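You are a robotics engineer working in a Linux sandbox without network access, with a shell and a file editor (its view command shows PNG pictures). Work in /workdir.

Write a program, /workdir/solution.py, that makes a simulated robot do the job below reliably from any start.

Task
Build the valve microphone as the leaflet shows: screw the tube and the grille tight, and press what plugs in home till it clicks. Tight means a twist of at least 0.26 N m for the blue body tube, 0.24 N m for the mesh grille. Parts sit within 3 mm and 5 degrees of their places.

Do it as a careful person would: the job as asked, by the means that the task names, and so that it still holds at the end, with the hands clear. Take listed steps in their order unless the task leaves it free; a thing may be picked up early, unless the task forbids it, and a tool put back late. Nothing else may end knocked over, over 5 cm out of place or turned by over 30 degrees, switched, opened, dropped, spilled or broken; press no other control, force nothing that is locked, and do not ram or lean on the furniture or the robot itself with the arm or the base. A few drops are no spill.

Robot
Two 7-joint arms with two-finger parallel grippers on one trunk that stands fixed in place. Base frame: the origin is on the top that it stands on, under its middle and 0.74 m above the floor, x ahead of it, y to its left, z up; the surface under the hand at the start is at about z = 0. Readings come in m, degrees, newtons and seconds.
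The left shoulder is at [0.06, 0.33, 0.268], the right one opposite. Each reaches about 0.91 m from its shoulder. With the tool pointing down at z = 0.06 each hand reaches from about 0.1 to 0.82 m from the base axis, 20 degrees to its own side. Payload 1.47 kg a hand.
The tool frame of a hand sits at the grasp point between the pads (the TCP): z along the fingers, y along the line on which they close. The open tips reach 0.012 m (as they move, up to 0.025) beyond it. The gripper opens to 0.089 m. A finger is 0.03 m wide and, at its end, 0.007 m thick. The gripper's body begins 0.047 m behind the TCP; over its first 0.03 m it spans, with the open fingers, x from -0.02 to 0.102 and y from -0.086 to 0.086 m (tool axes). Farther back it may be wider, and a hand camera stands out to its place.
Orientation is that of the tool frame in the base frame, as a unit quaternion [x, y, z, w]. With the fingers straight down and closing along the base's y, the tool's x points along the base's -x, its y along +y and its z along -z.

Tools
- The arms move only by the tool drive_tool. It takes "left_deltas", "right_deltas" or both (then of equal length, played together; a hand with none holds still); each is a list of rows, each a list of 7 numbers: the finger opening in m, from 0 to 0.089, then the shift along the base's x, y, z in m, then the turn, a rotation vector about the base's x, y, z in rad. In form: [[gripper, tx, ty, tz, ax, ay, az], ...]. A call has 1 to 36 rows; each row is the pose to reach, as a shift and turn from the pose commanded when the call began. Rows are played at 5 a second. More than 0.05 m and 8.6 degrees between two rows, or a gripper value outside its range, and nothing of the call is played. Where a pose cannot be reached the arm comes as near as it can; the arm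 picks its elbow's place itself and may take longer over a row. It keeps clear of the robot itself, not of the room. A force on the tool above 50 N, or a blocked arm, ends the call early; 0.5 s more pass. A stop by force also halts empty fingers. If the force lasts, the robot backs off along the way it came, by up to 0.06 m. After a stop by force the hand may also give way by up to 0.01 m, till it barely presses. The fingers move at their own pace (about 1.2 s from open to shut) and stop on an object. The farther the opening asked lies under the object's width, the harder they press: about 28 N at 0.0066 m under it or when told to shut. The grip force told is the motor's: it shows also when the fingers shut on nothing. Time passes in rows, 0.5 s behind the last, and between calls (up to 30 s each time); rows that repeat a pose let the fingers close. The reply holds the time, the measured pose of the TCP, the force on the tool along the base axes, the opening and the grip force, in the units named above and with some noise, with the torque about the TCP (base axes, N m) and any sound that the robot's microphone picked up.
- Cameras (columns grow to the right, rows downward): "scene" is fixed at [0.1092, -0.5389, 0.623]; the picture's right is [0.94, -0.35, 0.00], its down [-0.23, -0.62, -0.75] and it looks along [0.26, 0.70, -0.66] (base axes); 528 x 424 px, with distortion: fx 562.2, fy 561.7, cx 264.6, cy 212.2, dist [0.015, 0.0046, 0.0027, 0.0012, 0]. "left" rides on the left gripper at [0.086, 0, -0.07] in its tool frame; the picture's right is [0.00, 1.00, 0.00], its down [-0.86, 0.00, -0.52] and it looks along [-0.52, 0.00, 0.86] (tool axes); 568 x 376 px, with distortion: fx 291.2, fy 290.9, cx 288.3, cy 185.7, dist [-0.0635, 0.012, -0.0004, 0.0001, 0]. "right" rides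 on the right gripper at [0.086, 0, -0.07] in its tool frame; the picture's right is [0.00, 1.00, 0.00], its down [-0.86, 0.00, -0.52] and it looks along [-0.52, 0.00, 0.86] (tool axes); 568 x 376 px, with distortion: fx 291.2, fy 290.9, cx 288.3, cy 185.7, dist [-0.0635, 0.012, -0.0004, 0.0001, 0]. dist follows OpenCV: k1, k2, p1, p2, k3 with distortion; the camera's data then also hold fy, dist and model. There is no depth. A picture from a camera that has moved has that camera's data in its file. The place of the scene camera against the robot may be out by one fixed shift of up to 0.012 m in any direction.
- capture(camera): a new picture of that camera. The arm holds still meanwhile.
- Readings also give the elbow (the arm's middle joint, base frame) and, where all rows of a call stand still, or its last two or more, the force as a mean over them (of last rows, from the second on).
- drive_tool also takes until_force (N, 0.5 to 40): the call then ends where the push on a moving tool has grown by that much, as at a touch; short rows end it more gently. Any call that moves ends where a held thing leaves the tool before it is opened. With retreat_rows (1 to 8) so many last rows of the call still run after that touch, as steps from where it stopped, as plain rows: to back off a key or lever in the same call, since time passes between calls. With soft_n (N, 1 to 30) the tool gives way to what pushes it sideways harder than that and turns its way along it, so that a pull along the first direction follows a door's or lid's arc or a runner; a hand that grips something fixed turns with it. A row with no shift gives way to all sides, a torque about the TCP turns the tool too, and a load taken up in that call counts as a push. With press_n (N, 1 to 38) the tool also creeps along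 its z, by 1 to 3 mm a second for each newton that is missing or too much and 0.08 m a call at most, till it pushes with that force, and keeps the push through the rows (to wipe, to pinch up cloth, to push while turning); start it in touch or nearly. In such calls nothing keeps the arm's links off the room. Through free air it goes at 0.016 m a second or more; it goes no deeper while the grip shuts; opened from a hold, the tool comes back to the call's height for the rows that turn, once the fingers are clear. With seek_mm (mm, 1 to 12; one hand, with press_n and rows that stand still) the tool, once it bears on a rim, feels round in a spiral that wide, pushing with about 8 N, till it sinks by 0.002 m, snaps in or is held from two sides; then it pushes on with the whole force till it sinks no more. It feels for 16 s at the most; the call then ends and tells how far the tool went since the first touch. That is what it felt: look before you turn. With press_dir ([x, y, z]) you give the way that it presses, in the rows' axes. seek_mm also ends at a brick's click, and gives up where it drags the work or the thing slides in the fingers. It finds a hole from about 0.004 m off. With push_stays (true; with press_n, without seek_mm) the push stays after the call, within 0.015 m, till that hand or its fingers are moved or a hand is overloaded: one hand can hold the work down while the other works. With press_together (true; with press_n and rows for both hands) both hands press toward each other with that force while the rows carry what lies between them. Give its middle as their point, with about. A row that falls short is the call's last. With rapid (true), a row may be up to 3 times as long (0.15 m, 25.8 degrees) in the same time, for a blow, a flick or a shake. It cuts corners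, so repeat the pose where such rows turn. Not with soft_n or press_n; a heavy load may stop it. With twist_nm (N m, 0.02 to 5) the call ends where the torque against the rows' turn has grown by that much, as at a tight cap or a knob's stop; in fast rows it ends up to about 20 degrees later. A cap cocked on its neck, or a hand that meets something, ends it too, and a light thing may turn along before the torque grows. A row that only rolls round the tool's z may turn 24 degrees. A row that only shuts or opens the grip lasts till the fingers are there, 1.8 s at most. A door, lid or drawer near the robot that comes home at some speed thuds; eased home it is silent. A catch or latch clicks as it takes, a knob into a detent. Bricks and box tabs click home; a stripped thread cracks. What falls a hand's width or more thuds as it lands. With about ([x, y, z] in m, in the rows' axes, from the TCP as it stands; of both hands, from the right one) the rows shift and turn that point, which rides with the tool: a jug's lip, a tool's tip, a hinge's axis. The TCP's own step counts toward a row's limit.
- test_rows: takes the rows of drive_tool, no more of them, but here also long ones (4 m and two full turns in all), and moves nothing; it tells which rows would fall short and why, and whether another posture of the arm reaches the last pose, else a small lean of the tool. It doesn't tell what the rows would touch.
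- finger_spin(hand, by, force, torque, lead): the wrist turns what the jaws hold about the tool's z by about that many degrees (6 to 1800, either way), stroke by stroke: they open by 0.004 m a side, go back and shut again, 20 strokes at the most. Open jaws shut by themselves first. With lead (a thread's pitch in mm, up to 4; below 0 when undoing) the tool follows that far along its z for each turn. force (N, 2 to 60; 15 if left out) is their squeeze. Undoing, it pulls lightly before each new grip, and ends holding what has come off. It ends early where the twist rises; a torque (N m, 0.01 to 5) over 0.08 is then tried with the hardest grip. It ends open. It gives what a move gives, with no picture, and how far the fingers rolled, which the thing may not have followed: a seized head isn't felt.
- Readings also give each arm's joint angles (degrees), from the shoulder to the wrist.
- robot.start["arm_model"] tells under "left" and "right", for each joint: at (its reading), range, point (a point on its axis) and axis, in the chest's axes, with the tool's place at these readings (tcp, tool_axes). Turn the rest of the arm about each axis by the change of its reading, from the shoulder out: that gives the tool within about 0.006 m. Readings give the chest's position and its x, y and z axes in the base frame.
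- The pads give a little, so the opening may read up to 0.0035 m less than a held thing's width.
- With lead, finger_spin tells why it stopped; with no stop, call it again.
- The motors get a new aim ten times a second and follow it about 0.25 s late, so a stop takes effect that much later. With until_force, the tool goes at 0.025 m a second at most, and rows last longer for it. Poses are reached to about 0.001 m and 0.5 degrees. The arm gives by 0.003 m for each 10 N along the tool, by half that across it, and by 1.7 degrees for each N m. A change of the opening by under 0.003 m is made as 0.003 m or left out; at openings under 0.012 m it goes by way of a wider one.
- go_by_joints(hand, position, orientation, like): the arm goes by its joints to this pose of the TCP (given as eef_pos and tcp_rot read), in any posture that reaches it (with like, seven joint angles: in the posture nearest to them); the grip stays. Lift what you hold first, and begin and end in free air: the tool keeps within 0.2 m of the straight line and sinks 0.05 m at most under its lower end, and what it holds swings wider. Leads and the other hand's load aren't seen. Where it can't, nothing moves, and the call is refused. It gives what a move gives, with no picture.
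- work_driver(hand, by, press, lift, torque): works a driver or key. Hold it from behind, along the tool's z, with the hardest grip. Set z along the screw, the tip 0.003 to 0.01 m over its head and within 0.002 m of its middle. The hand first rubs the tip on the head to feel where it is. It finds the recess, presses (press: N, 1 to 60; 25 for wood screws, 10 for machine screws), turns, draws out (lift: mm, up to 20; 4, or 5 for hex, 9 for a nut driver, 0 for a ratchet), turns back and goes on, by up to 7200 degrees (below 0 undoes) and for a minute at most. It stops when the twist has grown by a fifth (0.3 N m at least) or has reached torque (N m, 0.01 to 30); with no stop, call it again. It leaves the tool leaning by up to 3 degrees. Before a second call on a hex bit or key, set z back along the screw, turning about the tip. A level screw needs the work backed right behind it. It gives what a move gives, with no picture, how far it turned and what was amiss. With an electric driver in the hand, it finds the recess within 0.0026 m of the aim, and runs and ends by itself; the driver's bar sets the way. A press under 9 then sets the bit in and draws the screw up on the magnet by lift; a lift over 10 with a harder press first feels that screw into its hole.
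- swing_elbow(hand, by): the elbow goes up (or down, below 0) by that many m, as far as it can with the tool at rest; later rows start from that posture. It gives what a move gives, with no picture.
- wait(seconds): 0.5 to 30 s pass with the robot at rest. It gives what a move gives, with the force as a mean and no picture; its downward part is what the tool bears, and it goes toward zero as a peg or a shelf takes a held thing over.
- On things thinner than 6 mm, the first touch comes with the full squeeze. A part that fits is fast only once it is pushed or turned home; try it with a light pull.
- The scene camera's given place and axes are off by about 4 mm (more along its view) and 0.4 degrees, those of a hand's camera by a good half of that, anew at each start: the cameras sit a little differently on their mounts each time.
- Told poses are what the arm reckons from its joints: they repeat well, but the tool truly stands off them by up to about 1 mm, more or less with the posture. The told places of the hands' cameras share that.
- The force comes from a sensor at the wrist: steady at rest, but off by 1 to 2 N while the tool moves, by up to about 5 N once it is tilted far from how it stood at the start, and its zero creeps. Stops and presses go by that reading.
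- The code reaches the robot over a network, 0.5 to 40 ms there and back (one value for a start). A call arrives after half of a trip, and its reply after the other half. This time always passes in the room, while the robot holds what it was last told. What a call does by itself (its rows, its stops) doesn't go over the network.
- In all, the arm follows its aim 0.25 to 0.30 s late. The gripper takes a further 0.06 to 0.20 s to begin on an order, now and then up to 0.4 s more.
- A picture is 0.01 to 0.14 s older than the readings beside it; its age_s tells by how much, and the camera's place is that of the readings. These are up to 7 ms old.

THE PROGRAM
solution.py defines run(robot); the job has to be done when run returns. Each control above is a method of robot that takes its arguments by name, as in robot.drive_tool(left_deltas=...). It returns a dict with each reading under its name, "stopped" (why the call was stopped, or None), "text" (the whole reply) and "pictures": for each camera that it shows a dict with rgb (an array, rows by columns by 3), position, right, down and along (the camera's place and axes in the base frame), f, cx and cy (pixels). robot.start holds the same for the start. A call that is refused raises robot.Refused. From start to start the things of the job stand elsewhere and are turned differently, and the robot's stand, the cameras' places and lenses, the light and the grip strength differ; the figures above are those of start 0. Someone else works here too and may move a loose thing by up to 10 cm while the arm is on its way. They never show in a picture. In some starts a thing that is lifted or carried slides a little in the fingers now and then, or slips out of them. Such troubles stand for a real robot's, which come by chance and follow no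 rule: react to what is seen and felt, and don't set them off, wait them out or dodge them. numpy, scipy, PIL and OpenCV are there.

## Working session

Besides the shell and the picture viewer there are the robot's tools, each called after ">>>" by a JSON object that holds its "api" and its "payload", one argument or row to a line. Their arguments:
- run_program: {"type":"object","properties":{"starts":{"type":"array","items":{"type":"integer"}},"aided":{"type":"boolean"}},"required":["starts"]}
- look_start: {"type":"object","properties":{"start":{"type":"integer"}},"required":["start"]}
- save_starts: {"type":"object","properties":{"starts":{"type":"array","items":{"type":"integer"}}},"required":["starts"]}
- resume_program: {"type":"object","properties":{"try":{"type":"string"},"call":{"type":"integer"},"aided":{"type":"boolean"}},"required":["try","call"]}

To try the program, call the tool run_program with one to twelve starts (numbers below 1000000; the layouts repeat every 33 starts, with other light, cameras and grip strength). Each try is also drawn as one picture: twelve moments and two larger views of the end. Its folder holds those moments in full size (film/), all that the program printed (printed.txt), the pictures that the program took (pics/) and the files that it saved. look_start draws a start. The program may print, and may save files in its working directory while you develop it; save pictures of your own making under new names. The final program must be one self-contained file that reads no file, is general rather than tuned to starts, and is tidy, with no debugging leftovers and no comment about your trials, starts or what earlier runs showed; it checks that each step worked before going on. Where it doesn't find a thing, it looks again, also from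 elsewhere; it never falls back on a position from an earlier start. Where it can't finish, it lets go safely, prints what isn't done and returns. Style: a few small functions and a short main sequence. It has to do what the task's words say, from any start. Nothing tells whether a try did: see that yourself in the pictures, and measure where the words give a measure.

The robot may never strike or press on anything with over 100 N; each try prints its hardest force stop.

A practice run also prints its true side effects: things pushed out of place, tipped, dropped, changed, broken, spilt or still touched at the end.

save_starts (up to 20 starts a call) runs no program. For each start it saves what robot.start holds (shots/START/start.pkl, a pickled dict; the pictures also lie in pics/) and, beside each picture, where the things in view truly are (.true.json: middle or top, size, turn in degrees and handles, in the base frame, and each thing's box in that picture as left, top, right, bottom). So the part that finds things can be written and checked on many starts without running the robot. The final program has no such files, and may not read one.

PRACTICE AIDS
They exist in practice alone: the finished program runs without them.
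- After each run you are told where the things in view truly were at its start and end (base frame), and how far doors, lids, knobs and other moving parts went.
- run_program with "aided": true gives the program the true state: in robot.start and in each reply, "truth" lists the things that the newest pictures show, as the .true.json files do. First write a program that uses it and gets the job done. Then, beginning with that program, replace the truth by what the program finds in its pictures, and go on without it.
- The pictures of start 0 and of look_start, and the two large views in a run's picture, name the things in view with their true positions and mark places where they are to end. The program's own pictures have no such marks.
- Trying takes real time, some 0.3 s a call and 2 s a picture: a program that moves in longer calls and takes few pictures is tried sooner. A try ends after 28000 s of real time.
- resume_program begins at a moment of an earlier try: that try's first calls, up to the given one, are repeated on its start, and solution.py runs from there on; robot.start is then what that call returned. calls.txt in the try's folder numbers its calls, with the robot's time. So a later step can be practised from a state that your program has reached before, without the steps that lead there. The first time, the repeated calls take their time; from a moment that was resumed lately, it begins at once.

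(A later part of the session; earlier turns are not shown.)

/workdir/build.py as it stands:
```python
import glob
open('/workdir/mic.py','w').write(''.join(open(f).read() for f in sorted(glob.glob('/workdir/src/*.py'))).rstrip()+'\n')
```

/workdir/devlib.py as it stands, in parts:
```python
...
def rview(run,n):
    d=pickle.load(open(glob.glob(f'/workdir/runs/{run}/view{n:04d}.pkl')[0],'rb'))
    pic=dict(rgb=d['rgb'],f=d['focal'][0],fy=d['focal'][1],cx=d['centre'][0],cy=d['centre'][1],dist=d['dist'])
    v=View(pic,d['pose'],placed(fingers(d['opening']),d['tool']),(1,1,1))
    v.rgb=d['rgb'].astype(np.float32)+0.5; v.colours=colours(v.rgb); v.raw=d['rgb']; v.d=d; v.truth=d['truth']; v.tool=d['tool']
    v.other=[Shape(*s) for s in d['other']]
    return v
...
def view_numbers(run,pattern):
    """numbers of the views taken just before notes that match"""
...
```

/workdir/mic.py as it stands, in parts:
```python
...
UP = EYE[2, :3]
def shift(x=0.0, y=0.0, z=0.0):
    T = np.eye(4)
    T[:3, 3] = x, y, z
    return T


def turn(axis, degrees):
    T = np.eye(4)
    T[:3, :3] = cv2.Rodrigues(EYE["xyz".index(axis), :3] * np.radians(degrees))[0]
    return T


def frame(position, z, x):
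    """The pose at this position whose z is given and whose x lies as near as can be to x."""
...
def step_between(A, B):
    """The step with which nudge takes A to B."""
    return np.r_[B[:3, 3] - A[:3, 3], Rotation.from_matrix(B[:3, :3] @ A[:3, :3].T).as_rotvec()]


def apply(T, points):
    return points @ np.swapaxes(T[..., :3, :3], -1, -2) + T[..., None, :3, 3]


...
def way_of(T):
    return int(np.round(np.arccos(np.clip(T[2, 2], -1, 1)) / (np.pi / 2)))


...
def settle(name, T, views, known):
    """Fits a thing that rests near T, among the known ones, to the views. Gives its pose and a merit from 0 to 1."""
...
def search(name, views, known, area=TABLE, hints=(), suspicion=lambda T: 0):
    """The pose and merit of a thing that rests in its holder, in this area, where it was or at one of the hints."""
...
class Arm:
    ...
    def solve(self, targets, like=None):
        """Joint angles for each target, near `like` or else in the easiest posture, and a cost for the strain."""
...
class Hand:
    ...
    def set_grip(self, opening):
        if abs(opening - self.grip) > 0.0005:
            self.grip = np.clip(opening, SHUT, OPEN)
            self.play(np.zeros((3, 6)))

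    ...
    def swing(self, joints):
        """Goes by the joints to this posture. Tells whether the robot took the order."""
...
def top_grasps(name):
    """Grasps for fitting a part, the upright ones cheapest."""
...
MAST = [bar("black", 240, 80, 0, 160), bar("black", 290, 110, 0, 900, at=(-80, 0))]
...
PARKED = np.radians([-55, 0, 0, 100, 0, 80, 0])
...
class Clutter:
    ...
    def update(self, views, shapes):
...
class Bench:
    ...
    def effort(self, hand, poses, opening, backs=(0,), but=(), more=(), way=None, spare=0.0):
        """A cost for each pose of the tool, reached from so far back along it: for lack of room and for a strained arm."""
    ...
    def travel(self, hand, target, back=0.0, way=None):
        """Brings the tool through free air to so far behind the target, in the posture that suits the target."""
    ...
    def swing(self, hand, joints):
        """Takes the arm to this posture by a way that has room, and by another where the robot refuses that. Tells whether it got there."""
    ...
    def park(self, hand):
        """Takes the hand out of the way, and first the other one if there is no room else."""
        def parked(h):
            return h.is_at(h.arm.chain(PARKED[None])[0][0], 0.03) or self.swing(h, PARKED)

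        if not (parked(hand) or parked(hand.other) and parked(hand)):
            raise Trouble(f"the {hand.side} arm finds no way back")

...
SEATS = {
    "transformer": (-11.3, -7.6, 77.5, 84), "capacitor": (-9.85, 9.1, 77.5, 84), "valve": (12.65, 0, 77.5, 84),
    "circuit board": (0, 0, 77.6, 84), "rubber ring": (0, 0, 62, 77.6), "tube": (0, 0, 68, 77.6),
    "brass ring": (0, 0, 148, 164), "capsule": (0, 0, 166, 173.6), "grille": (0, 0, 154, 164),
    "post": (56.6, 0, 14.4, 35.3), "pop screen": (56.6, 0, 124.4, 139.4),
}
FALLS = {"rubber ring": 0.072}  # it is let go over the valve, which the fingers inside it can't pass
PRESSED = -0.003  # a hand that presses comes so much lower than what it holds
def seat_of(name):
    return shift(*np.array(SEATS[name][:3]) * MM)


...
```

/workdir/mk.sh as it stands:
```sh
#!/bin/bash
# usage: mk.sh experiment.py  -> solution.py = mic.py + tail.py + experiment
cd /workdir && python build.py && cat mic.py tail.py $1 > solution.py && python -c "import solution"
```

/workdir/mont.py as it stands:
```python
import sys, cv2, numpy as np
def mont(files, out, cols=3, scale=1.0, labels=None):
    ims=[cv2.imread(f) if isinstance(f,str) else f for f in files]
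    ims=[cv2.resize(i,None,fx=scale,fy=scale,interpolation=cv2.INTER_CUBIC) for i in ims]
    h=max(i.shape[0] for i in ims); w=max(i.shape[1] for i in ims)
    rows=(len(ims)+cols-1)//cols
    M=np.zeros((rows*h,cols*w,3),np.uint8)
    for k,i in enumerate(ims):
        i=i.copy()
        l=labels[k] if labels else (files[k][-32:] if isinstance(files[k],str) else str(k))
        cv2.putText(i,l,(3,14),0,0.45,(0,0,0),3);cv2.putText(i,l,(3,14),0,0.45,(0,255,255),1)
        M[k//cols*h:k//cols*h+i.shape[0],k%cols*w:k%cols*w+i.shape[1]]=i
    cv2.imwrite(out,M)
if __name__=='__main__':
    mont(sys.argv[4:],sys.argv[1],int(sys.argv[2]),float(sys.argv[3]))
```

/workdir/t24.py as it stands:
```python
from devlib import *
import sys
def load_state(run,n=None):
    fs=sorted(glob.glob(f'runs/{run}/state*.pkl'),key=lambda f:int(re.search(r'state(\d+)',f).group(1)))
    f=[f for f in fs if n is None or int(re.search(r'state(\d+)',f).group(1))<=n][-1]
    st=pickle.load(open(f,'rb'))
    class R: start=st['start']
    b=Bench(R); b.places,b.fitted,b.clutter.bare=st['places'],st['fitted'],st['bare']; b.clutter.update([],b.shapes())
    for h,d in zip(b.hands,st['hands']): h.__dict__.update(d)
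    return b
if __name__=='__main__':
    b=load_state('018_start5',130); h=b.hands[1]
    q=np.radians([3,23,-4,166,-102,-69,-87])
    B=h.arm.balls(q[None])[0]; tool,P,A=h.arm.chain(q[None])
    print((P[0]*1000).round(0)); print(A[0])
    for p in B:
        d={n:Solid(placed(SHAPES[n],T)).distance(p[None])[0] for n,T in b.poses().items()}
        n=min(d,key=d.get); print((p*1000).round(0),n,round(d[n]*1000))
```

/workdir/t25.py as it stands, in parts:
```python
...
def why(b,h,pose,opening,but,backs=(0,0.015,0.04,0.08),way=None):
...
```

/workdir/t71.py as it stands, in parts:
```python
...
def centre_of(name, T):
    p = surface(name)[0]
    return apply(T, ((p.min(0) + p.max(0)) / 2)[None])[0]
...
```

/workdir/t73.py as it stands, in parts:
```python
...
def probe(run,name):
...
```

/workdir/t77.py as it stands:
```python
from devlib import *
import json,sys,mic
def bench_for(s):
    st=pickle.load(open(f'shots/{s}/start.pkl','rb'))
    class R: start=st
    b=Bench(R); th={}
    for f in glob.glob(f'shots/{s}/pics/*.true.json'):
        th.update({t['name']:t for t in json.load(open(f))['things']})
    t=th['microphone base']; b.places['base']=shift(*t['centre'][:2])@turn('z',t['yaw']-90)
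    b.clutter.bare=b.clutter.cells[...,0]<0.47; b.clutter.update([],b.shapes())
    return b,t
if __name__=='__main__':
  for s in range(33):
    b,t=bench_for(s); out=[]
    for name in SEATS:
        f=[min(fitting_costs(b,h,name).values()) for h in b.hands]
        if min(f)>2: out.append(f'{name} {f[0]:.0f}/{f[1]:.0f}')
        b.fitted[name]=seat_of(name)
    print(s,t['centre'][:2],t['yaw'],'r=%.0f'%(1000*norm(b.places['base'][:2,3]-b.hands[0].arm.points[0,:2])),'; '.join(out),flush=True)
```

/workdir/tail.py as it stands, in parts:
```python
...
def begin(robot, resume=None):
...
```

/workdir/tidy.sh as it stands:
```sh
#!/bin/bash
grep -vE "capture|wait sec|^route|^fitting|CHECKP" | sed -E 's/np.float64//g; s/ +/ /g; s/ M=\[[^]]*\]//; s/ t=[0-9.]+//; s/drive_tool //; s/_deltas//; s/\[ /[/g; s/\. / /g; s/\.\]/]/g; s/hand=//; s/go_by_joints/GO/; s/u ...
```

```bash
cd /workdir && cat > e10.py <<'E'


def run(robot):
    bench = begin(robot, None)
    left, right = bench.hands
    bench.clutter.bare[:] = True; bench.clutter.update([], MAST)
    out = []
    right.set_grip(0.03)
    bench.park(left)
    home = frame([0.33, 0.0, 0.33], [0, 0, -1], [1, 0, 0])
    bench.travel(right, home)
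    S = left.arm.points[0]
    for j1 in (-55, -25, -80, -105):
        q = PARKED.copy(); q[0] = np.radians(j1)
        print(left.swing(q), np.degrees(left.joints).round())
        for az in (-65, -35, -10):
            d = np.array([np.cos(np.radians(az)), np.sin(np.radians(az)), 0])
            for z in (0.13, 0.2, 0.27):
                for roll in (0, 90):
                    radii = np.arange(0.27, 0.1, -0.01)
                    P = [frame(S * [1, 1, 0] + r * d + z * UP, [0, 0, -1], apply(turn('z', roll), d[None])[0]) for r in radii]
                    rows = [[0.03] + step_between(right.pose, p).tolist() for p in P]
                    r = robot.test_rows(right_deltas=rows)
                    out.append((j1, az, z, roll, r['text']))
    pickle.dump(out, open('probe.pkl', 'wb'))
    print(out[0][-1][:700])
E
./mk.sh e10.py
```

```text
(no output)
```

>>> {"api": "run_program", "payload": {
  "starts": [20],
  "aided": true
}}

```text
start 20: the program ran to its end; ended at 21 s after 83 calls; force stops 0; side effects: none; picture: runs/036_start20/film.png
truly, at the start (base frame, m): microphone base middle [0.212, 0.221, 0.042], turned 175.0 degrees; rubber ring middle [0.305, 0.51, 0.013], turned 83.0 degrees; brass ring middle [0.362, 0.115, 0.004], turned 11.0 degrees; copper transformer middle [0.308, 0.422, 0.016], turned 83.0 degrees; red capacitor middle [0.316, 0.341, 0.014], turned 104.0 degrees; glass valve middle [0.215, 0.581, 0.008], turned -156.0 degrees; circuit board middle [0.376, 0.494, 0.009], turned 147.0 degrees; blue body tube middle [0.203, 0.064, 0.035], turned 15.0 degrees; gold capsule middle [0.282, -0.128, 0.015], turned 168.0 degrees; metal post middle [0.32, -0.047, 0.072], turned -90.0 degrees; pop screen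 middle [0.32, -0.13, 0.062], turned -90.0 degrees; microphone leaflet middle [0.556, 0.21, 0.133], turned -86.0 degrees; cassette case middle [0.613, -0.154, 0.026], turned -93.0 degrees; teal t-shirt middle [0.564, 0.682, 0.048], its own corners (two of the hem, then the upper outer ends) [[0.47, 0.674, 0.008], [0.575, 0.701, 0.006], [0.484, 0.553, 0.016], [0.495, 0.742, 0.005]], the middle of its top edge [0.675, 0.65, 0.009], 12% lying open; beige parts board middle [0.26, 0.435, 0.011], turned -90.0 degrees; purple parts board middle [0.26, -0.055, 0.017], turned -90.0 degrees
truly, at the end (base frame, m): microphone base middle [0.212, 0.221, 0.042], turned 175.0 degrees; rubber ring middle [0.305, 0.51, 0.013], turned 83.0 degrees; brass ring middle [0.362, 0.115, 0.004], turned 11.0 degrees; copper transformer middle [0.308, 0.422, 0.016], turned 83.0 degrees; red capacitor middle [0.316, 0.341, 0.014], turned 104.0 degrees; glass valve middle [0.215, 0.581, 0.008], turned -156.0 degrees; circuit board middle [0.376, 0.494, 0.009], turned 147.0 degrees; blue body tube middle [0.203, 0.064, 0.035], turned 15.0 degrees; gold capsule middle [0.282, -0.128, 0.015], turned 168.0 degrees; mesh grille middle [0.2, -0.135, 0.042], turned -90.0 degrees; metal post middle [0.32, -0.047, 0.072], turned -90.0 degrees; pop screen middle [0.32, -0.13, 0.062], turned -90.0 degrees; purple parts board middle [0.26, -0.055, 0.017], turned -90.0 degrees; microphone leaflet middle [0.556, 0.21, 0.133], turned -86.0 degrees; grey basket middle [0.175, 0.922, 0.035], turned -90.0 degrees; cassette case middle [0.613, -0.154, 0.026], turned -93.0 degrees
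True [-48.  -0.  -7. 100.  -0.  80.   0.]
True [-32.   0.   6. 100.   0.  80.   0.]
True [-57.   0. -23. 100.   0.  80.  -0.]
True [-68.   0. -36. 100.  -0.  80.   0.]
right hand would fall short: row 11, 12, 13, 14, 15, 16, 17 (row 11: the arm would meet the other arm; short by 0.007 m and 0.0 degrees; no clear posture reaches the last pose from here; it does with the tool turned by [28.0, -10.0, 0.0] degrees about the base axes)
```

```bash
cd /workdir && python - <<'E'
import pickle,re,collections
o=pickle.load(open('runs/036_start20/probe.pkl','rb'))
T=collections.defaultdict(list)
for j1,az,z,roll,t in o:
    m=re.search(r'row (\d+): ([^;]*); short by ([\d.]+)',t)
    T[j1,az].append('%s%d'%('' if not m or 'other arm' in m.group(2) else '*',(280-10*int(m.group(1))+1000*float(m.group(3))) if m else 0))
print('cols: z=.13 r0 r90, z=.2 r0 r90, z=.27 r0 r90')
for k,v in T.items(): print(k,v)
E
```

```text
cols: z=.13 r0 r90, z=.2 r0 r90, z=.27 r0 r90
(-55, -65) ['177', '170', '180', '180', '181', '181']
(-55, -35) ['193', '194', '199', '202', '188', '209']
(-55, -10) ['180', '178', '184', '178', '181', '187']
(-25, -65) ['192', '193', '199', '201', '186', '207']
(-25, -35) ['180', '179', '189', '184', '182', '194']
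(-25, -10) ['150', '160', '150', '156', '165', '156']
(-80, -65) ['171', '165', '173', '174', '179', '171']
(-80, -35) ['192', '194', '199', '201', '186', '209']
(-80, -10) ['182', '179', '189', '184', '181', '194']
(-105, -65) ['150', '149', '151', '165', '171', '165']
(-105, -35) ['190', '190', '196', '199', '184', '204']
(-105, -10) ['190', '190', '198', '198', '185', '206']
```

```bash
cd /workdir && cat > t78.py <<'E'
from t77 import *
from t25 import why
mic.RISKY=1e9
for a in sys.argv[1:]:
    s,name=a.split(':'); name=name.replace('_',' '); b,t=bench_for(int(s))
    for n in SEATS:
        if n==name: break
        b.fitted[n]=seat_of(n)
    gs=list({(g.kind,*np.round(g.pose[:2,1],3),*np.round(g.pose[:2,0],3)):g for g in top_grasps(name)[::-1]}.values())
    P=shift(z=FALLS.get(name,PRESSED))@b.places['base']@seat_of(name)@np.array([g.pose for g in gs]); O=np.array([np.clip(g.opening,g.width-0.004,g.width+0.007) for g in gs])
    print(a,t['centre'],t['yaw'])
    for h in b.hands:
        c=b.effort(h,P,O,(0,0.02,0.06),[name],way=UP)
        for k in np.argsort(c)[:3]:
            print('  ',h.side,'%.1f'%c[k],gs[k].kind,'x',P[k][:3,0],np.degrees(h.arm.solve(P[k][None])[0][0]).round(),why(b,h,P[k],O[k],[name],(0,0.02,0.06),UP))
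E
export OMP_NUM_THREADS=1; python t78.py 23:rubber_ring 29:rubber_ring 19:post 30:valve | ./tidy.sh 200
```

```text
23:rubber_ring [0.204, -0.111, 0.042] -171.0
 left 9.7 (22, 0) x [0.99 0.16 -0 ] [72 4 0 125 0 52 81] strain 0.0; mast/arm 9.7
 left 9.7 (22, 0) x [-0.99 -0.16 -0 ] [72 4 0 125 0 52 -99] strain 0.0; mast/arm 9.7
 left 15.0 (22, 0) x [0.91 0.41 -0 ] [72 4 0 125 0 52 96] strain 0.0; circuit board 5.3 at [-8 -9 -1]; mast/arm 9.7
 right 24.1 (22, 0) x [-0.59 -0.81 -0 ] [77 -41 -20 162 -15 59 -165] strain 0.3; circuit board 23.5 at [-4 -9 -1]
 right 27.4 (22, 0) x [-0.99 -0.16 -0 ] [57 -39 0 162 0 57 -132] strain 0.1
 right 27.6 (22, 0) x [0.99 0.16 -0 ] [57 -39 0 162 0 57 48] strain 0.1
29:rubber_ring [0.201, -0.073, 0.042] 3.0
 left 12.6 (22, 0) x [-1 -0.05 -0 ] [71 -3 -0 132 -0 51 -106] strain 0.0; mast/arm 12.6
 left 12.6 (22, 0) x [1 0.05 -0 ] [71 -3 -0 132 -0 51 74] strain 0.0; mast/arm 12.6
 left 17.9 (22, 0) x [-0.95 -0.31 -0 ] [71 -3 -0 132 -0 51 -91] strain 0.0; circuit board 5.3 at [-8 -9 -1]; mast/arm 12.6
 right 3.5 (22, 0) x [-1 -0.05 -0 ] [61 -31 -0 157 0 54 -122] strain 0.0
 right 3.5 (22, 0) x [1 0.05 -0 ] [61 -31 -0 157 0 54 58] strain 0.0
 right 8.8 (22, 0) x [-0.95 -0.31 -0 ] [61 -31 -0 157 0 54 -137] strain 0.0; circuit board 5.3 at [-8 -9 -1]
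19:post [0.245, 0.218, 0.042] -95.0
 left 13.8 (7.8, -30) x [-0.08 -0.86 -0.5 ] [63 -30 1 161 -15 76 -24] strain 0.0; tube 4.7 at [-17 -36 -20]; brass ring 11.3 at [-8 -36 -11]; grille 13.7 at [-17 -36 -20]
 left 13.8 (7.8, 30) x [0.08 0.86 0.5 ] [63 -30 1 161 -15 76 156] strain 0.0; tube 4.7 at [17 36 -20]; brass ring 11.3 at [8 36 -11]; grille 13.7 at [17 36 -20]
 left 14.1 (7.8, -45) x [-0.06 -0.7 -0.71] [69 -13 0 152 -18 83 -16] strain 0.0; tube 0.4 at [-8 -36 -11]; brass ring 1.7 at [-17 -36 -20]; grille 1.2 at [-17 -36 -20]; mast/arm 11.9
 right 5.7 (7.8, 45) x [0.06 0.7 0.71] [54 15 15 144 -22 -23 6] strain 3.6; tube 0.4 at [8 36 -11]; brass ring 1.7 at [17 36 -20]; grille 1.2 at [17 36 -20]
 right 5.8 (7.8, -45) x [-0.06 -0.7 -0.71] [69 15 -2 142 -33 -25 -162] strain 3.6; tube 0.4 at [-8 -36 -11]; brass ring 1.7 at [-17 -36 -20]; grille 1.2 at [-17 -36 -20]
 right 11.7 (7.8, 75) x [0.02 0.26 0.97] [16 25 53 141 165 47 166] strain 2.9; grille/arm 6.2; mast/arm 8.8
30:valve [0.218, 0.199, 0.042] -150.0
 left 5.7 (16, 14) x [0.25 -0.94 0.24] [-0 -27 11 161 -154 -43 96] strain 5.3
 left 6.2 (16, -14) x [-0 0.97 -0.24] [1 -22 9 158 -155 -44 -99] strain 6.1
 left 6.2 (16, 14) x [0 -0.97 0.24] [1 -22 9 158 -155 -44 81] strain 6.1
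 right 5.2 (16, 0) x [0.26 -0.97 -0 ] [74 23 0 103 0 54 149] strain 0.0; transformer 1.3 at [13 -13 25]; mast/arm 1.1
 right 5.7 (16, 0) x [0.5 -0.87 -0 ] [74 23 0 103 0 54 134] strain 0.0; mast/arm 1.1
 right 6.5 (16, -14) x [0.49 -0.84 -0.24] [70 17 1 115 16 40 119] strain 0.0; capacitor 4.3 at [15 13 7]
```

```bash
cd /workdir && cat runs/035_*/log.txt | grep go_by_joints | grep -v REFUSED | python -c "
import sys,re,numpy as np
R=[]
for l in sys.stdin:
    q=np.array(re.search(r'q=\[([^]]*)\]',l).group(1).split(),float); R.append([*q,float(re.search(r'dq=(\d+)',l).group(1))])
R=np.array(R); print(len(R),np.percentile(R[:,7],[50,75,90,95,99]))
for lo,hi in ((0,2),(2,5),(5,10),(10,20),(20,90)):
    m=(abs(R[:,1])>=lo)&(abs(R[:,1])<hi); print(lo,hi,m.sum(),np.percentile(R[m,7],[50,90,99]))
m=abs(R[:,2])>25; print('J3>25',m.sum(),np.percentile(R[m,7],[50,90,99]))
"; grep go_by runs/036_start20/log.txt | ./tidy.sh 200
```

```text
5836 [ 2.  5. 13. 21. 35.]
0 2 948 [11. 30. 43.]
2 5 858 [ 5. 17. 34.]
5 10 1114 [2. 6. 9.]
10 20 1742 [1. 3. 5.]
20 90 1174 [1. 3. 6.]
J3>25 842 [ 2.   33.9  44.77]
 #2 GO left -> p=[379.4 625.7 327.3] F=[-0.1 0 0 ] w=88.8 g=0.1 q=[-46 -9 2 110 1 78 73] dq=6 
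 #3 GO left -> p=[334.8 722.7 331.1] F=[0.2 -0.1 -0.5] w=88.8 g=0.0 q=[-48 -0 -7 100 -0 80 0] dq=7 
 #4 GO right -> p=[428.4 20 297.3] F=[-0.5 0.2 -0.1] w=29.7 g=0.1 q=[36 6 8 99 -2 75 -90] dq=1 
 #5 GO right -> p=[395 16.1 310.3] F=[0.1 0.2 -0.1] w=29.7 g=0.0 q=[37 0 9 103 -1 77 -43] dq=4 
 #6 GO right -> p=[361.5 9.1 321.4] F=[0.1 0.2 -0.2] w=29.7 g=0.1 q=[37 -5 11 107 0 78 3] dq=9 
 #7 GO right -> p=[329.6 -0.8 330.2] F=[0 0.1 -0.1] w=29.7 g=0.0 q=[48 -10 2 111 0 79 51] dq=3 
 #8 GO left -> p=[334.9 722.4 330.9] F=[0.1 0.3 0.2] w=88.8 g=0.2 q=[-48 -0 -7 100 -0 80 0] dq=7 
 #9 GO left -> p=[493.9 533.6 330.4] F=[-0.4 -0.1 -0.5] w=88.8 g=0.0 q=[-32 0 6 100 0 80 0] dq=7 
 #10 GO left -> p=[141.3 802.8 330.9] F=[-0.5 0.1 0.2] w=88.8 g=0.0 q=[-57 0 -23 100 0 80 -0] dq=23 
 #11 GO left -> p=[-62.8 793.5 331 ] F=[0 0 0] w=88.8 g=0.0 q=[-68 0 -36 100 -0 80 0] dq=37 
```

```bash
cd /workdir && awk '/CHECKPOINT [0-9]+ grille/{f=1} /CHECKPOINT [0-9]+ post/{f=0} f' runs/035_start10/log.txt | grep -E "^(choices|in hand|seen|looked|hand over|sight|relate|TROUBLE|seat|put down|found grille|MOVED)|stopped" | sed -E 's/^(relate [a-z ]+\[[^]]*\]) .* (c=.*)/\1 \2/' | ./tidy.sh 190 | head -32
```

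```text
choices grille ('left', (0.65), 0.0, (54, 90), 54) ('right', (1.51), 0.5, (54, -90), 54)
looked for grille 0.76 c=[303.9 -62.2 36.1] tilt=90.5 TRUE [304 -62 36] tilt=90 yaw=-167.0
choices grille ('left', (0.62), 0.0, (54, 90), 54) ('right', (1.74), 1.0, (54, -102), 54)
seen grille 0.72 0.78 2 c=[303.7 -62.2 36.6] tilt=90.4 c=[303.7 -62.2 36.7] tilt=89.2 TRUE [304 -62 36] tilt=90 yaw=-167.0
choices grille ('left', (0.63), 0.0, (54, 90), 54)
MOVED mesh grille [304 -62 36] -> [288 8 36] by #782
choices grille ('left', (0.62), 0.0, (54, 90), 54) ('right', (1.74), 0.5, (54, -90), 54)
looked for grille 0.43 c=[288.7 3.6 42.5] tilt=2.4 TRUE [288 8 36] tilt=90 yaw=-168.0
choices grille ('left', (0.72), 0.0, (53, 0), 53) ('right', (0.48), 0.0, (53, 0), 53)
seen grille 0.42 0.44 2 c=[288.6 2 43.7] tilt=5.1 c=[288.9 2.1 43.8] tilt=3.9 TRUE [288 8 36] tilt=90 yaw=-168.0
choices grille ('right', (0.52), 0.0, (53, 0), 53)
seen grille 0.37 0.42 3 c=[288.5 1.8 44 ] tilt=5.2 c=[290.7 1.7 44.1] tilt=8.8 TRUE [288 8 36] tilt=90 yaw=-168.0
in hand grille 0.25 c=[289 0.8 74.3] tilt=8.1 c=[288.7 1.1 73.9] tilt=5.2 0.34 TRUE [288 7 65] tilt=90 yaw=-165.0
seat grille [0 0 0]
in hand grille 0.30 c=[279.4 202.4 249.6] tilt=1.1 c=[279 203.1 251.5] tilt=0.3 0.39 TRUE [280 197 243] tilt=93 yaw=35.0
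relate grille [0.29 0.63 0.37 0.54] c=[279.5 202.1 249.3] tilt=1.2 TRUE [280 197 243] tilt=93 yaw=35.0
 #825 right=6x[42 -0.3 -0.24 -49.34 0.25 -0.08 0.28] uf=4 -> p=[277.7 202.9 253.7] F=[-0.5 0 0.6] w=52.8 g=25.5 stopped in row 3 (right hand): FORCE
TROUBLE the right hand met something on its way
seat grille [0 0 0]
in hand grille 0.32 c=[278.4 207.8 245.6] tilt=14.7 c=[278.6 204 251.7] tilt=0.3 0.36 TRUE [279 210 245] tilt=92 yaw=-164.0
relate grille [0.41 0.61 0.16 0.54] c=[278.4 208 245.4] tilt=14.5 TRUE [279 210 245] tilt=92 yaw=-164.0
 #882 right=6x[42 0.38 -0.29 -49.42 0.26 0.27 0.05] uf=4 -> p=[279 205.4 255 ] F=[-0.6 -0.6 0.3] w=52.4 g=25.2 stopped in row 3 (right hand): FORCE
TROUBLE the right hand met something on its way
seat grille [0.01 0.01 0.01]
in hand grille 0.40 c=[276.2 202.7 255.3] tilt=2.5 c=[278.2 204.3 253.7] tilt=0.3 0.36 TRUE [280 205 253] tilt=77 yaw=64.0
relate grille [0.43 0.67 0.11 0.52] c=[276.1 202.6 255.6] tilt=2.9 TRUE [280 205 253] tilt=77 yaw=64.0
 #946 right=6x[42 0.07 0.11 -48.52 -0.11 0.21 -0.09] uf=4 -> p=[281.5 205.3 254.5] F=[-0.6 -0.8 0.6] w=52.4 g=25.4 stopped in row 3 (right hand): FORCE
TROUBLE the right hand met something on its way
put down grille 0.21 [0.3 0 0.06] 0.07
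 #956 right=36x[42 0 0 -106.01 0 0 0 ] uf=3 -> p=[299.4 3.5 61.5] F=[-0.4 -1.2 0.5] w=52.4 g=25.6 stopped in row 19 (right hand): FORCE
MOVED mesh grille [298 5 40] -> [303 5 36] by #957
MOVED mesh grille [303 5 36] -> [299 2 36] by #958
```

```bash
cd /workdir && cat > t79.py <<'E'
from devlib import *
import t71,sys
run='035_start10'; name='grille'
(ns,l),=view_numbers(run,'^looked for grille 0.43'); (ns2,l2),=view_numbers(run,'^seen grille 0.42')
a,b=rview(run,ns[-1]),rview(run,ns2[-1]); known=dict(a.d['places']); old=known[name]
def show(T,m): print((t71.centre_of(name,T)*1000).round(),'way',way_of(T),'%.2f'%m)
for i in range(3):
    t=time.time(); show(*search(name,[a],known,old[:2,3]+[[-0.12],[0.12]])); print(time.time()-t)
show(*settle(name,shift(-0.016,0.07)@old,[a],known))
known=dict(b.d['places']); old=known[name]
for i in range(3):
    t=time.time(); show(*search(name,[a,b],known,old[:2,3]+[[-0.05],[0.05]])); print(time.time()-t)
cv2.imwrite('v/a.png',np.hstack([a.raw[...,::-1],b.raw[...,::-1]]))
E
export OMP_NUM_THREADS=1; python t79.py
```

```text
[289.   7.  36.] way 1 0.54
0.6984171867370605
[289.   0.  45.] way 0 0.42
0.6167442798614502
[292.   2.  27.] way 1 0.43
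0.6074235439300537
[288.   8.  37.] way 1 0.65
[289.   8.  36.] way 1 0.57
0.6436891555786133
[291.  -4.  35.] way 1 0.50
0.6574466228485107
[289.   7.  36.] way 1 0.57
0.7489826679229736
```

View /workdir/v/a.png

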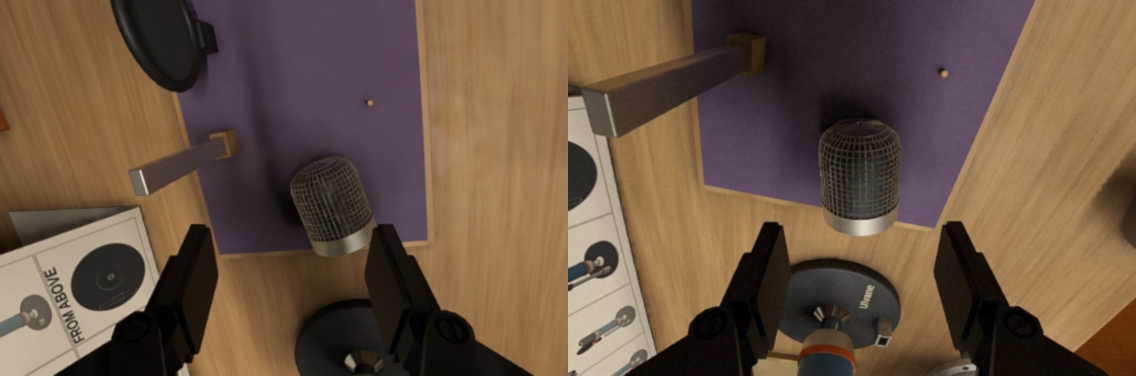

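```bash
cd /workdir && wc -l src/*.py && cat mk.sh e5.py && cat src/90_main.py
```

```text
    13 src/00_head.py
   182 src/10_geometry.py
    31 src/15_paints.py
    60 src/20_parts.py
   241 src/30_vision.py
   213 src/40_finding.py
   256 src/50_robot.py
   148 src/55_grips.py
   236 src/60_bench.py
   272 src/70_taking.py
   176 src/80_fitting.py
    72 src/90_main.py
  1900 total
#!/bin/bash
# usage: mk.sh experiment.py  -> solution.py = mic.py + tail.py + experiment
cd /workdir && python build.py && cat mic.py tail.py $1 > solution.py && python -c "import solution"


def run(robot):
    bench = begin(robot, RESUME)
    for name in SKIP:
        SEATS.pop(name)
    try:
        for name in SEATS:
            if name not in bench.fitted:
                checkpoint(name)
                persist(bench, fit_part, name)
                if name in THREADED:
                    checkpoint('tighten')
                    persist(bench, tighten, name)
        for hand in bench.hands:
            bench.park(hand)
        print('finished', SPY.count, 'calls', round(time.process_time()), 's cpu')
    except Exception:
        print(traceback.format_exc()[-700:] if not isinstance(sys.exc_info()[1], Trouble) else sys.exc_info()[1])


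RESUME = None
SKIP = []


# ---------------------------------------------------------------- the job

ATTEMPTS = 5


def draw_back(bench, keep):
    """Takes both hands clear after something went amiss. A part stays in the hand only if it is to be kept."""
    for hand in sorted(bench.hands, key=lambda hand: bool(hand.load)):
        if not hand.load and hand.other.load and norm((hand.pose - hand.other.pose)[:3, 3]) < 0.1:
            hand.release(0.006)
            hand.move(hand.pose @ shift(z=-0.06), 0.005, until_force=8)
        elif not hand.load and hand.pose[2, 3] < 0.06:
            hand.release(0.004)
        bench.rise(hand)
    for hand in bench.hands:
        if hand.load and not keep or not hand.load and hand.opening > hand.grip + 0.004:
            put_down(bench, hand)


def fit_part(bench, name):
    if name in bench.fitted:
        return
    hand, seat = fetch(bench, name)
    checkpoint("held")
    present(bench, hand, seat)
    checkpoint("presented")
    if name in FALLS:
        let_fall(bench, hand, seat)
    else:
        enter(bench, hand, seat)
        (lay_down if name in THREADED or "ring" in name else press_home)(bench, hand, seat)
    bench.fitted[name] = seat
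    bench.rise(hand)
    hand.other.look()
    note("DONE", name, bench.poses()[name])
    bench.park(hand.other)


def persist(bench, step, name):
    """Takes a step with a part; after each mishap it draws back, surveys the table anew and tries again."""
    for attempt in range(ATTEMPTS):
        try:
            if attempt:
                draw_back(bench, keep=attempt % 3 > 0)
            if attempt or not bench.places:
                take_stock(bench)
            step(bench, name)
            for hand in bench.hands:
                hand.mishaps.clear()
            return
        except Trouble as trouble:
            print(f"{name}: {trouble}")
            for hand in bench.hands:
                hand.mishaps.append(hand.aim)
            note("TROUBLE", trouble)
    raise Trouble(f"gave up on the {name}")


def run(robot):
    bench = Bench(robot)
    try:
        for name in SEATS:
            persist(bench, fit_part, name)
            if name in THREADED:
                persist(bench, tighten, name)
    except Trouble as trouble:
        print(f"{trouble}; not fitted:", ", ".join(name for name in SEATS if name not in bench.fitted))
        draw_back(bench, keep=False)
    for hand in bench.hands:
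        bench.park(hand)
```

```bash
cd /workdir && cat src/70_taking.py
```

```text
# ---------------------------------------------------------------- taking parts

BETWEEN_ARMS = (1.2, 1.2, 1.2, 0.3, 0.3, 0.3)


def note(*words):
    pass


def checkpoint(label):
    pass


def take_stock(bench):
    """Surveys the table and finds everything that rests on it."""
    views = []
    for hand in bench.hands[::-1]:
        seen = bench.survey(hand)
        if hand.mount is EYE:
            hand.calibrate(seen)
        views += seen
    bench.surveys += 1
    for name in FLAT:
        bench.places[name], merit = search(name, views, bench.places)
        note("found", name, merit, bench.places[name])
    if merit < STILL:
        raise Trouble("the base doesn't show")
    bench.places["base"] = turn_base(bench.places["base"], views, bench.built())
    bench.clutter.update(views, bench.shapes())
    for name in SHAPES:
        if name in SEATS and name not in bench.fitted and name not in [hand.load for hand in bench.hands]:
            hints = [bench.places["base"] @ seat_of(name) @ shift(z=0.002)] if name == bench.next_part() else []
            bench.places[name], merit = search(name, views, bench.poses(), TABLE, hints, partial(bench.suspicion, name))
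            note("found", name, merit, bench.places[name])
    bench.clutter.update([], bench.shapes())


def is_round(name):
    return name not in FLAT_GRIPS


def fitting_costs(bench, hand, name):
    """For each kind of grasp, how hard it would be for this hand to bring the part to its place, at worst by a new hold."""
    grasps = list({(g.kind, *np.round(g.pose[:2, 1], 3)): g for g in top_grasps(name)[::-1]}.values())
    poses = shift(z=FALLS.get(name, PRESSED)) @ bench.places["base"] @ seat_of(name) @ np.array([g.pose for g in grasps])
    openings = np.array([np.clip(g.opening, g.width - 0.004, g.width + 0.007) for g in grasps])
    cost = bench.effort(hand, poses, openings, (0, 0.02, 0.06), [name], way=UP)
    return {g.kind: min(RISKY, *(c for c, h in zip(cost, grasps) if h.kind == g.kind)) for g in grasps}


def as_grasped(name, T):
    """A resting part's pose, turned within its symmetry to how its grasps count it."""
    if "ring" in name and way_of(T) == 2:
        return T @ shift(z=0.0065) @ turn("x", 180)
    return frame(T[:3, 3], T[:3, 2], UP) if name in SIDE_GRIPS and way_of(T) == 1 else T


def choose_grasp(bench, name, hands, fitting):
    """The cheapest way to take a resting part: the hand and the grasp."""
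    T = as_grasped(name, bench.places[name])
    way = way_of(T) * (name in SIDE_GRIPS)
    grasps = (top_grasps, side_grasps, foot_grasps)[way](name) + loose_grasps(name)
    poses, openings = T @ np.array([g.pose for g in grasps]), np.array([g.opening for g in grasps])
    cost = np.array([g.cost for g in grasps]) + 2 * (1 + poses[:, 2, 2]) + NEVER * (poses[:, 2, 2] > 0.05 - 0.4 * (way_of(T) > 0))
    easiest = {hand: min(g.cost + fitting[hand][g.kind] for g in top_grasps(name)) for hand in bench.hands}
    choices = []
    for hand in hands:
        turning = 0.3 * norm(steps_to(hand.pose[None], poses)[:, 3:], axis=1) * (len(hands) == 1)
        onward = [min(easiest.values()) if g.kind == "loose" else easiest[hand.other] if way else fitting[hand][g.kind] for g in grasps]
        best, least = cheapest(cost + turning + onward, lambda k: bench.effort(hand, poses[k], openings[k], (0, 0.015, 0.04, 0.08), [name]))
        if best is not None:
            choices.append((least + norm(T[:3, 3] - hand.arm.points[0]), hand, grasps[best]))
    if not choices:
        bench.missed.append((name, T))
        raise Trouble(f"no hand reaches the {name}")
    note("choices", name, *[(c[1].side, round(c[0], 2), round(c[2].cost, 2), c[2].kind, round(c[2].width / MM)) for c in choices])
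    return min(choices, key=lambda choice: choice[0])[1:]


def fetch(bench, name):
    """Gives the hand that holds the part as it is needed for fitting, and the part's seat."""
    for _ in range(3):
        fitting = {hand: fitting_costs(bench, hand, name) for hand in bench.hands}
        note("fitting", *[(h.side, round(float(min(f.values())), 1)) for h, f in fitting.items()])
        hand = next((hand for hand in bench.hands if hand.load), None) or pick(bench, name, fitting)
        if not hand.loose:
            if name in SIDE_GRIPS and hand.held[2, 2] > -0.6 and min(fitting[hand.other].values()) < RISKY:
                hand = hand_over(bench, hand, fitting[hand.other])
            seat = choose_seat(bench, hand)
            if seat is not None:
                return hand, seat
        put_down(bench, hand, fitting)
    raise Trouble(f"no hand can bring the {name} to its place")


def put_down(bench, hand, fitting=None):
    """Sets what the hand holds down in the open, where it is easy to take again for fitting, and lets go of it."""
    name = hand.load
    low = min([hand.pose[2, 3] - 0.03] + [skin(s, 0.005)[:, 2].min() for s in hand.carried()])
    middle = middle_of(hand.carried() or hand.shapes()[:2])
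    spots = np.array([shift(x, y, 0.01 - low) @ turn("z", yaw) @ shift(*-middle[:2]) @ hand.pose
                      for x, y, yaw in product(np.arange(0.2, 0.46, 0.02), np.arange(-0.46, 0.5, 0.02), range(0, 360, 45))])
    ground = apply(spots @ inv(hand.pose), middle[None])[:, 0] * [1, 1, 0] + 0.005 * UP
    things = [s for s in bench.shapes() if s.half[:2].min() < 0.09]
    rims = Solid([bar("wood", 210, width, 0, 9, (209, width - 1), axes=bench.places[n]) for n, width in zip(BOARDS, (210, 250))])
    room = np.minimum(np.minimum(Solid(things).distance(ground), bench.clutter.distance(ground)), rims.distance(ground) + 0.02)
    retakes = retaking(name, hand.pose @ hand.held) if fitting else []

    def efforts(k):
        again = [bench.effort(h, spots[k] @ inv(hand.pose) @ pose, g.opening, (0, 0.04)) + (fitting[h][g.kind] if g.kind in fitting[h]
                 else min(fitting[h.other].values())) for h in bench.hands for g, pose in retakes]
        return bench.effort(hand, spots[k], hand.opening, (0.01, 0.05), way=UP) + np.min(again or [0], axis=0).clip(max=2 * RISKY)

    bench.park(hand.other)
    best, _ = cheapest(3 * crowding(room[:, None], 0.08) + 3 * np.abs(ground[:, 1]), efforts)
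    note("put down", name, _, spots[best][:3, 3], room[best])
    if best is not None:
        bench.travel(hand, spots[best], 0.05, UP)
    hand.move(shift(z=-hand.pose[2, 3]) @ hand.pose, 0.003, until_force=3)
    place = hand.pose @ hand.held
    hand.release(0.005)
    if name:
        bench.places[name] = place
    bench.rise(hand)


def retaking(name, T):
    """A few of the best grasps for a part that comes to rest at this pose, each with its pose of the tool."""
    T = as_grasped(name, T)
    grasps = (top_grasps, side_grasps, foot_grasps)[way_of(T) * (name in SIDE_GRIPS)](name)
    sound = sorted((g for g in grasps if abs((T @ g.pose)[2, 1]) < 0.2 and (T @ g.pose)[2, 2] < -0.6), key=lambda g: -g.cost)
    distinct = {tuple(np.round((T @ g.pose)[:2, 0] * 0.8)): g for g in sound}
    return [(g, T @ g.pose) for g in sorted(distinct.values(), key=lambda g: g.cost)[:4]]


def look_for(bench, hand, name, approach):
    """Finds a part near where it was, from above and aside of the way that the hand will come. Gives the view."""
    sights = apply(bench.places[name], RANDOM.choice(surface(name)[0], 24)) + 0.003 * UP
    bench.park(hand.other)
    bench.vantage(hand, sights, lambda ways: 4 * np.abs(ways @ approach - 0.8), (0.21, 0.25), (50, 65, 80), bench.shapes([name]))
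    view = hand.look()
    T, merit = search(name, [view], bench.poses(), sights.mean(0)[:2] + [[-0.12], [0.12]], (), partial(bench.suspicion, name))
    note("looked for", name, merit, T)
    if merit < (SURE if has_moved(name, bench.places[name], T) else STILL):
        bench.missed.append((name, bench.places[name]))
        raise Trouble(f"the {name} is not where it was")
    bench.places[name] = T
    return view


def approach(bench, hand, name, grasp, back):
    """Brings the hand to so far behind a grasp, with the fingers set for it. Gives the part's pose as the grasp counts it."""
    T = as_grasped(name, bench.places[name])
    hand.set_grip(min(hand.grip, grasp.opening))
    bench.travel(hand, T @ grasp.pose, back)
    hand.set_grip(grasp.opening)
    return T


def close_in(bench, name, fitting):
    """Brings a hand close over a part, looking at it on the way. Gives the hand and the grasp, or None if the part was moved."""
    hand, grasp = choose_grasp(bench, name, bench.hands, fitting)
    views = [look_for(bench, hand, name, (as_grasped(name, bench.places[name]) @ grasp.pose @ CAMERA)[:3, 2])]
    for hands, back in ((bench.hands, 0.08), (None, 0.03)):
        hand, grasp = choose_grasp(bench, name, hands or [hand], fitting)
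        bench.park(hand.other)
        approach(bench, hand, name, grasp, back)
        views.append(hand.look())
        T, merit = settle(name, bench.places[name], views[-1:], bench.poses())
        moved = has_moved(name, bench.places[name], T)
        if merit < (SURE if moved else STILL) or moved and not hands:
            note("moved", name, merit, T)
            hand.glide(hand.pose @ shift(z=back - 0.09))
            return None
        if moved:
            views, bench.places[name] = views[-1:], T
        bench.places[name], both = (either_way if hands else settle)(name, bench.places[name], views, bench.poses())
        note("seen", name, merit, both, len(views), bench.places[name], T)
    return hand, grasp


def pick(bench, name, fitting):
    """Takes a part from where it rests, and gives the hand that holds it."""
    choice = close_in(bench, name, fitting) or close_in(bench, name, fitting)
    if not choice:
        raise Trouble(f"the {name} is not where it was")
    hand, grasp = choice
    T = approach(bench, hand, name, grasp, 0.02)
    bench.missed.append((name, T))
    hand.take(name, T, grasp)
    del bench.places[name], bench.missed[-1]
    hand.move(shift(z=0.03) @ hand.pose if way_of(T) == 0 else hand.pose @ shift(z=-0.03), 0.005, until_force=15)
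    bench.rise(hand)
    feel_load(hand, [hand.look()])
    return hand


def feel_load(hand, views, others=()):
    """Finds how the part sits between the fingers."""
    pivot, doubt = hand.slack()
    T, found = refit(placed(SHAPES[hand.load], hand.held), hand.pose, views, doubt, hand.shapes()[:8] + list(others), pivot)
    note("in hand", hand.load, found, T @ hand.held, hand.pose @ hand.held, colour_match(hand.load, 0, (T @ hand.held)[None], views)[0])
    if found > 0.25:
        hand.held = inv(hand.pose) @ T @ hand.held
    if hand.load == "rubber ring" and colour_match(hand.load, 0, (hand.pose @ hand.held)[None], views)[0] < 0.15:
        hand.load = None
        raise Trouble("the rubber ring is not on the fingers")


def hand_over(bench, giver, fitting):
    """Passes a part to the other hand, which takes it by its top end, and gives that hand."""
    taker, name = giver.other, giver.load
    part = giver.held = frame(giver.held[:3, 3], giver.held[:3, 2], UP if abs(giver.held[2, 2]) < 0.8 else EYE[0, :3])
    solid, grasps = Solid(gripper(giver.opening) + gripper(giver.loosened(0.01))), top_grasps(name)

    def closeness(grasp):
        points, margin = cloud(round(grasp.opening / MM))
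        room = solid.distance(apply(part @ grasp.pose, points))
        return crowding(room[None] + 0.001, margin)[0] + 1 - (part @ grasp.pose)[2, 0]

    grasp = grasps[cheapest(np.array([g.cost + fitting[g.kind] - 1 for g in grasps]), lambda k: [closeness(grasps[i]) for i in k])[0]]
    between = part @ grasp.pose
    pair = frame(between[:3, 3], UP - between[:3, 2], UP + between[:3, 2] + 0.01 * between[:3, 0])
    spots = np.array([shift(x, y, z) @ turn("z", bearing) @ frame([0, 0, 0], [0, -giver.sign, 0], -UP) @ turn("z", lean) @ inv(pair)
                      for x, y, z, bearing, lean in product((0.26, 0.32, 0.38), np.arange(-0.16, 0.25, 0.08), (0.09, 0.13, 0.17, 0.22),
                                                            (-30, 0, 30), (0, -30, 30))])

    def efforts(k):
        return (bench.effort(giver, spots[k], giver.opening, (0, 0.03, 0.06), spare=0.025)
                + bench.effort(taker, spots[k] @ between, grasp.opening, (0, 0.03, 0.06, 0.1), spare=0.025)
                + crowding(bench.room(giver, apply(spots[k] @ part, surface(name)[0][::20])), 0.04))

    best, cost = cheapest(12 * spots[:, 2, 3] + 3 * np.abs(spots[:, 1, 3]), efforts)
    note("hand over", name, closeness(grasp), grasp.kind, cost, spots[best][:3, 3])
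    bench.travel(giver, spots[best])
    taker.set_grip(grasp.opening)
    own, views = giver.look(), []
    feel_load(giver, [own])
    for back in (0.08, 0.025):
        bench.travel(taker, giver.pose @ giver.held @ grasp.pose, back)
        views.append(taker.look())
    T = sight_load(giver, own, views)
    bench.travel(taker, T @ grasp.pose, 0.015)
    taker.take(name, T, grasp)
    giver.release(0.01)
    giver.glide(giver.pose @ shift(z=-0.06))
    feel_load(taker, [taker.look()])
    bench.park(giver)
    return taker


def sight_load(holder, own, views):
    """Where the other arm has to expect the held part, from the holder's view and from the other arm's."""
    shapes, tips = placed(SHAPES[holder.load], holder.held), fingers(holder.opening)
    pivot, doubt = holder.slack()

    def part(x):
        return about(pivot, x[:6])

    def tool(x):
        return nudge(holder.pose, x[6:])

    near = placed(tips, holder.pose)
    targets = [(own, shapes, lambda x: inv(own.pose) @ holder.pose @ part(x), own.fingers)]
    for v in views:
        targets.append((v, shapes, lambda x, v=v: inv(v.pose) @ tool(x) @ part(x), v.fingers + near))
        targets.append((v, tips[:2], lambda x, v=v: inv(v.pose) @ tool(x), v.fingers + near[2:] + placed(shapes, holder.pose)))
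    x, found = align(targets, spans(doubt, BETWEEN_ARMS))
    note("sight load", found, x[:3] / MM, np.degrees(x[3:6]), x[6:9] / MM)
    return tool(x) @ part(x) @ holder.held
```

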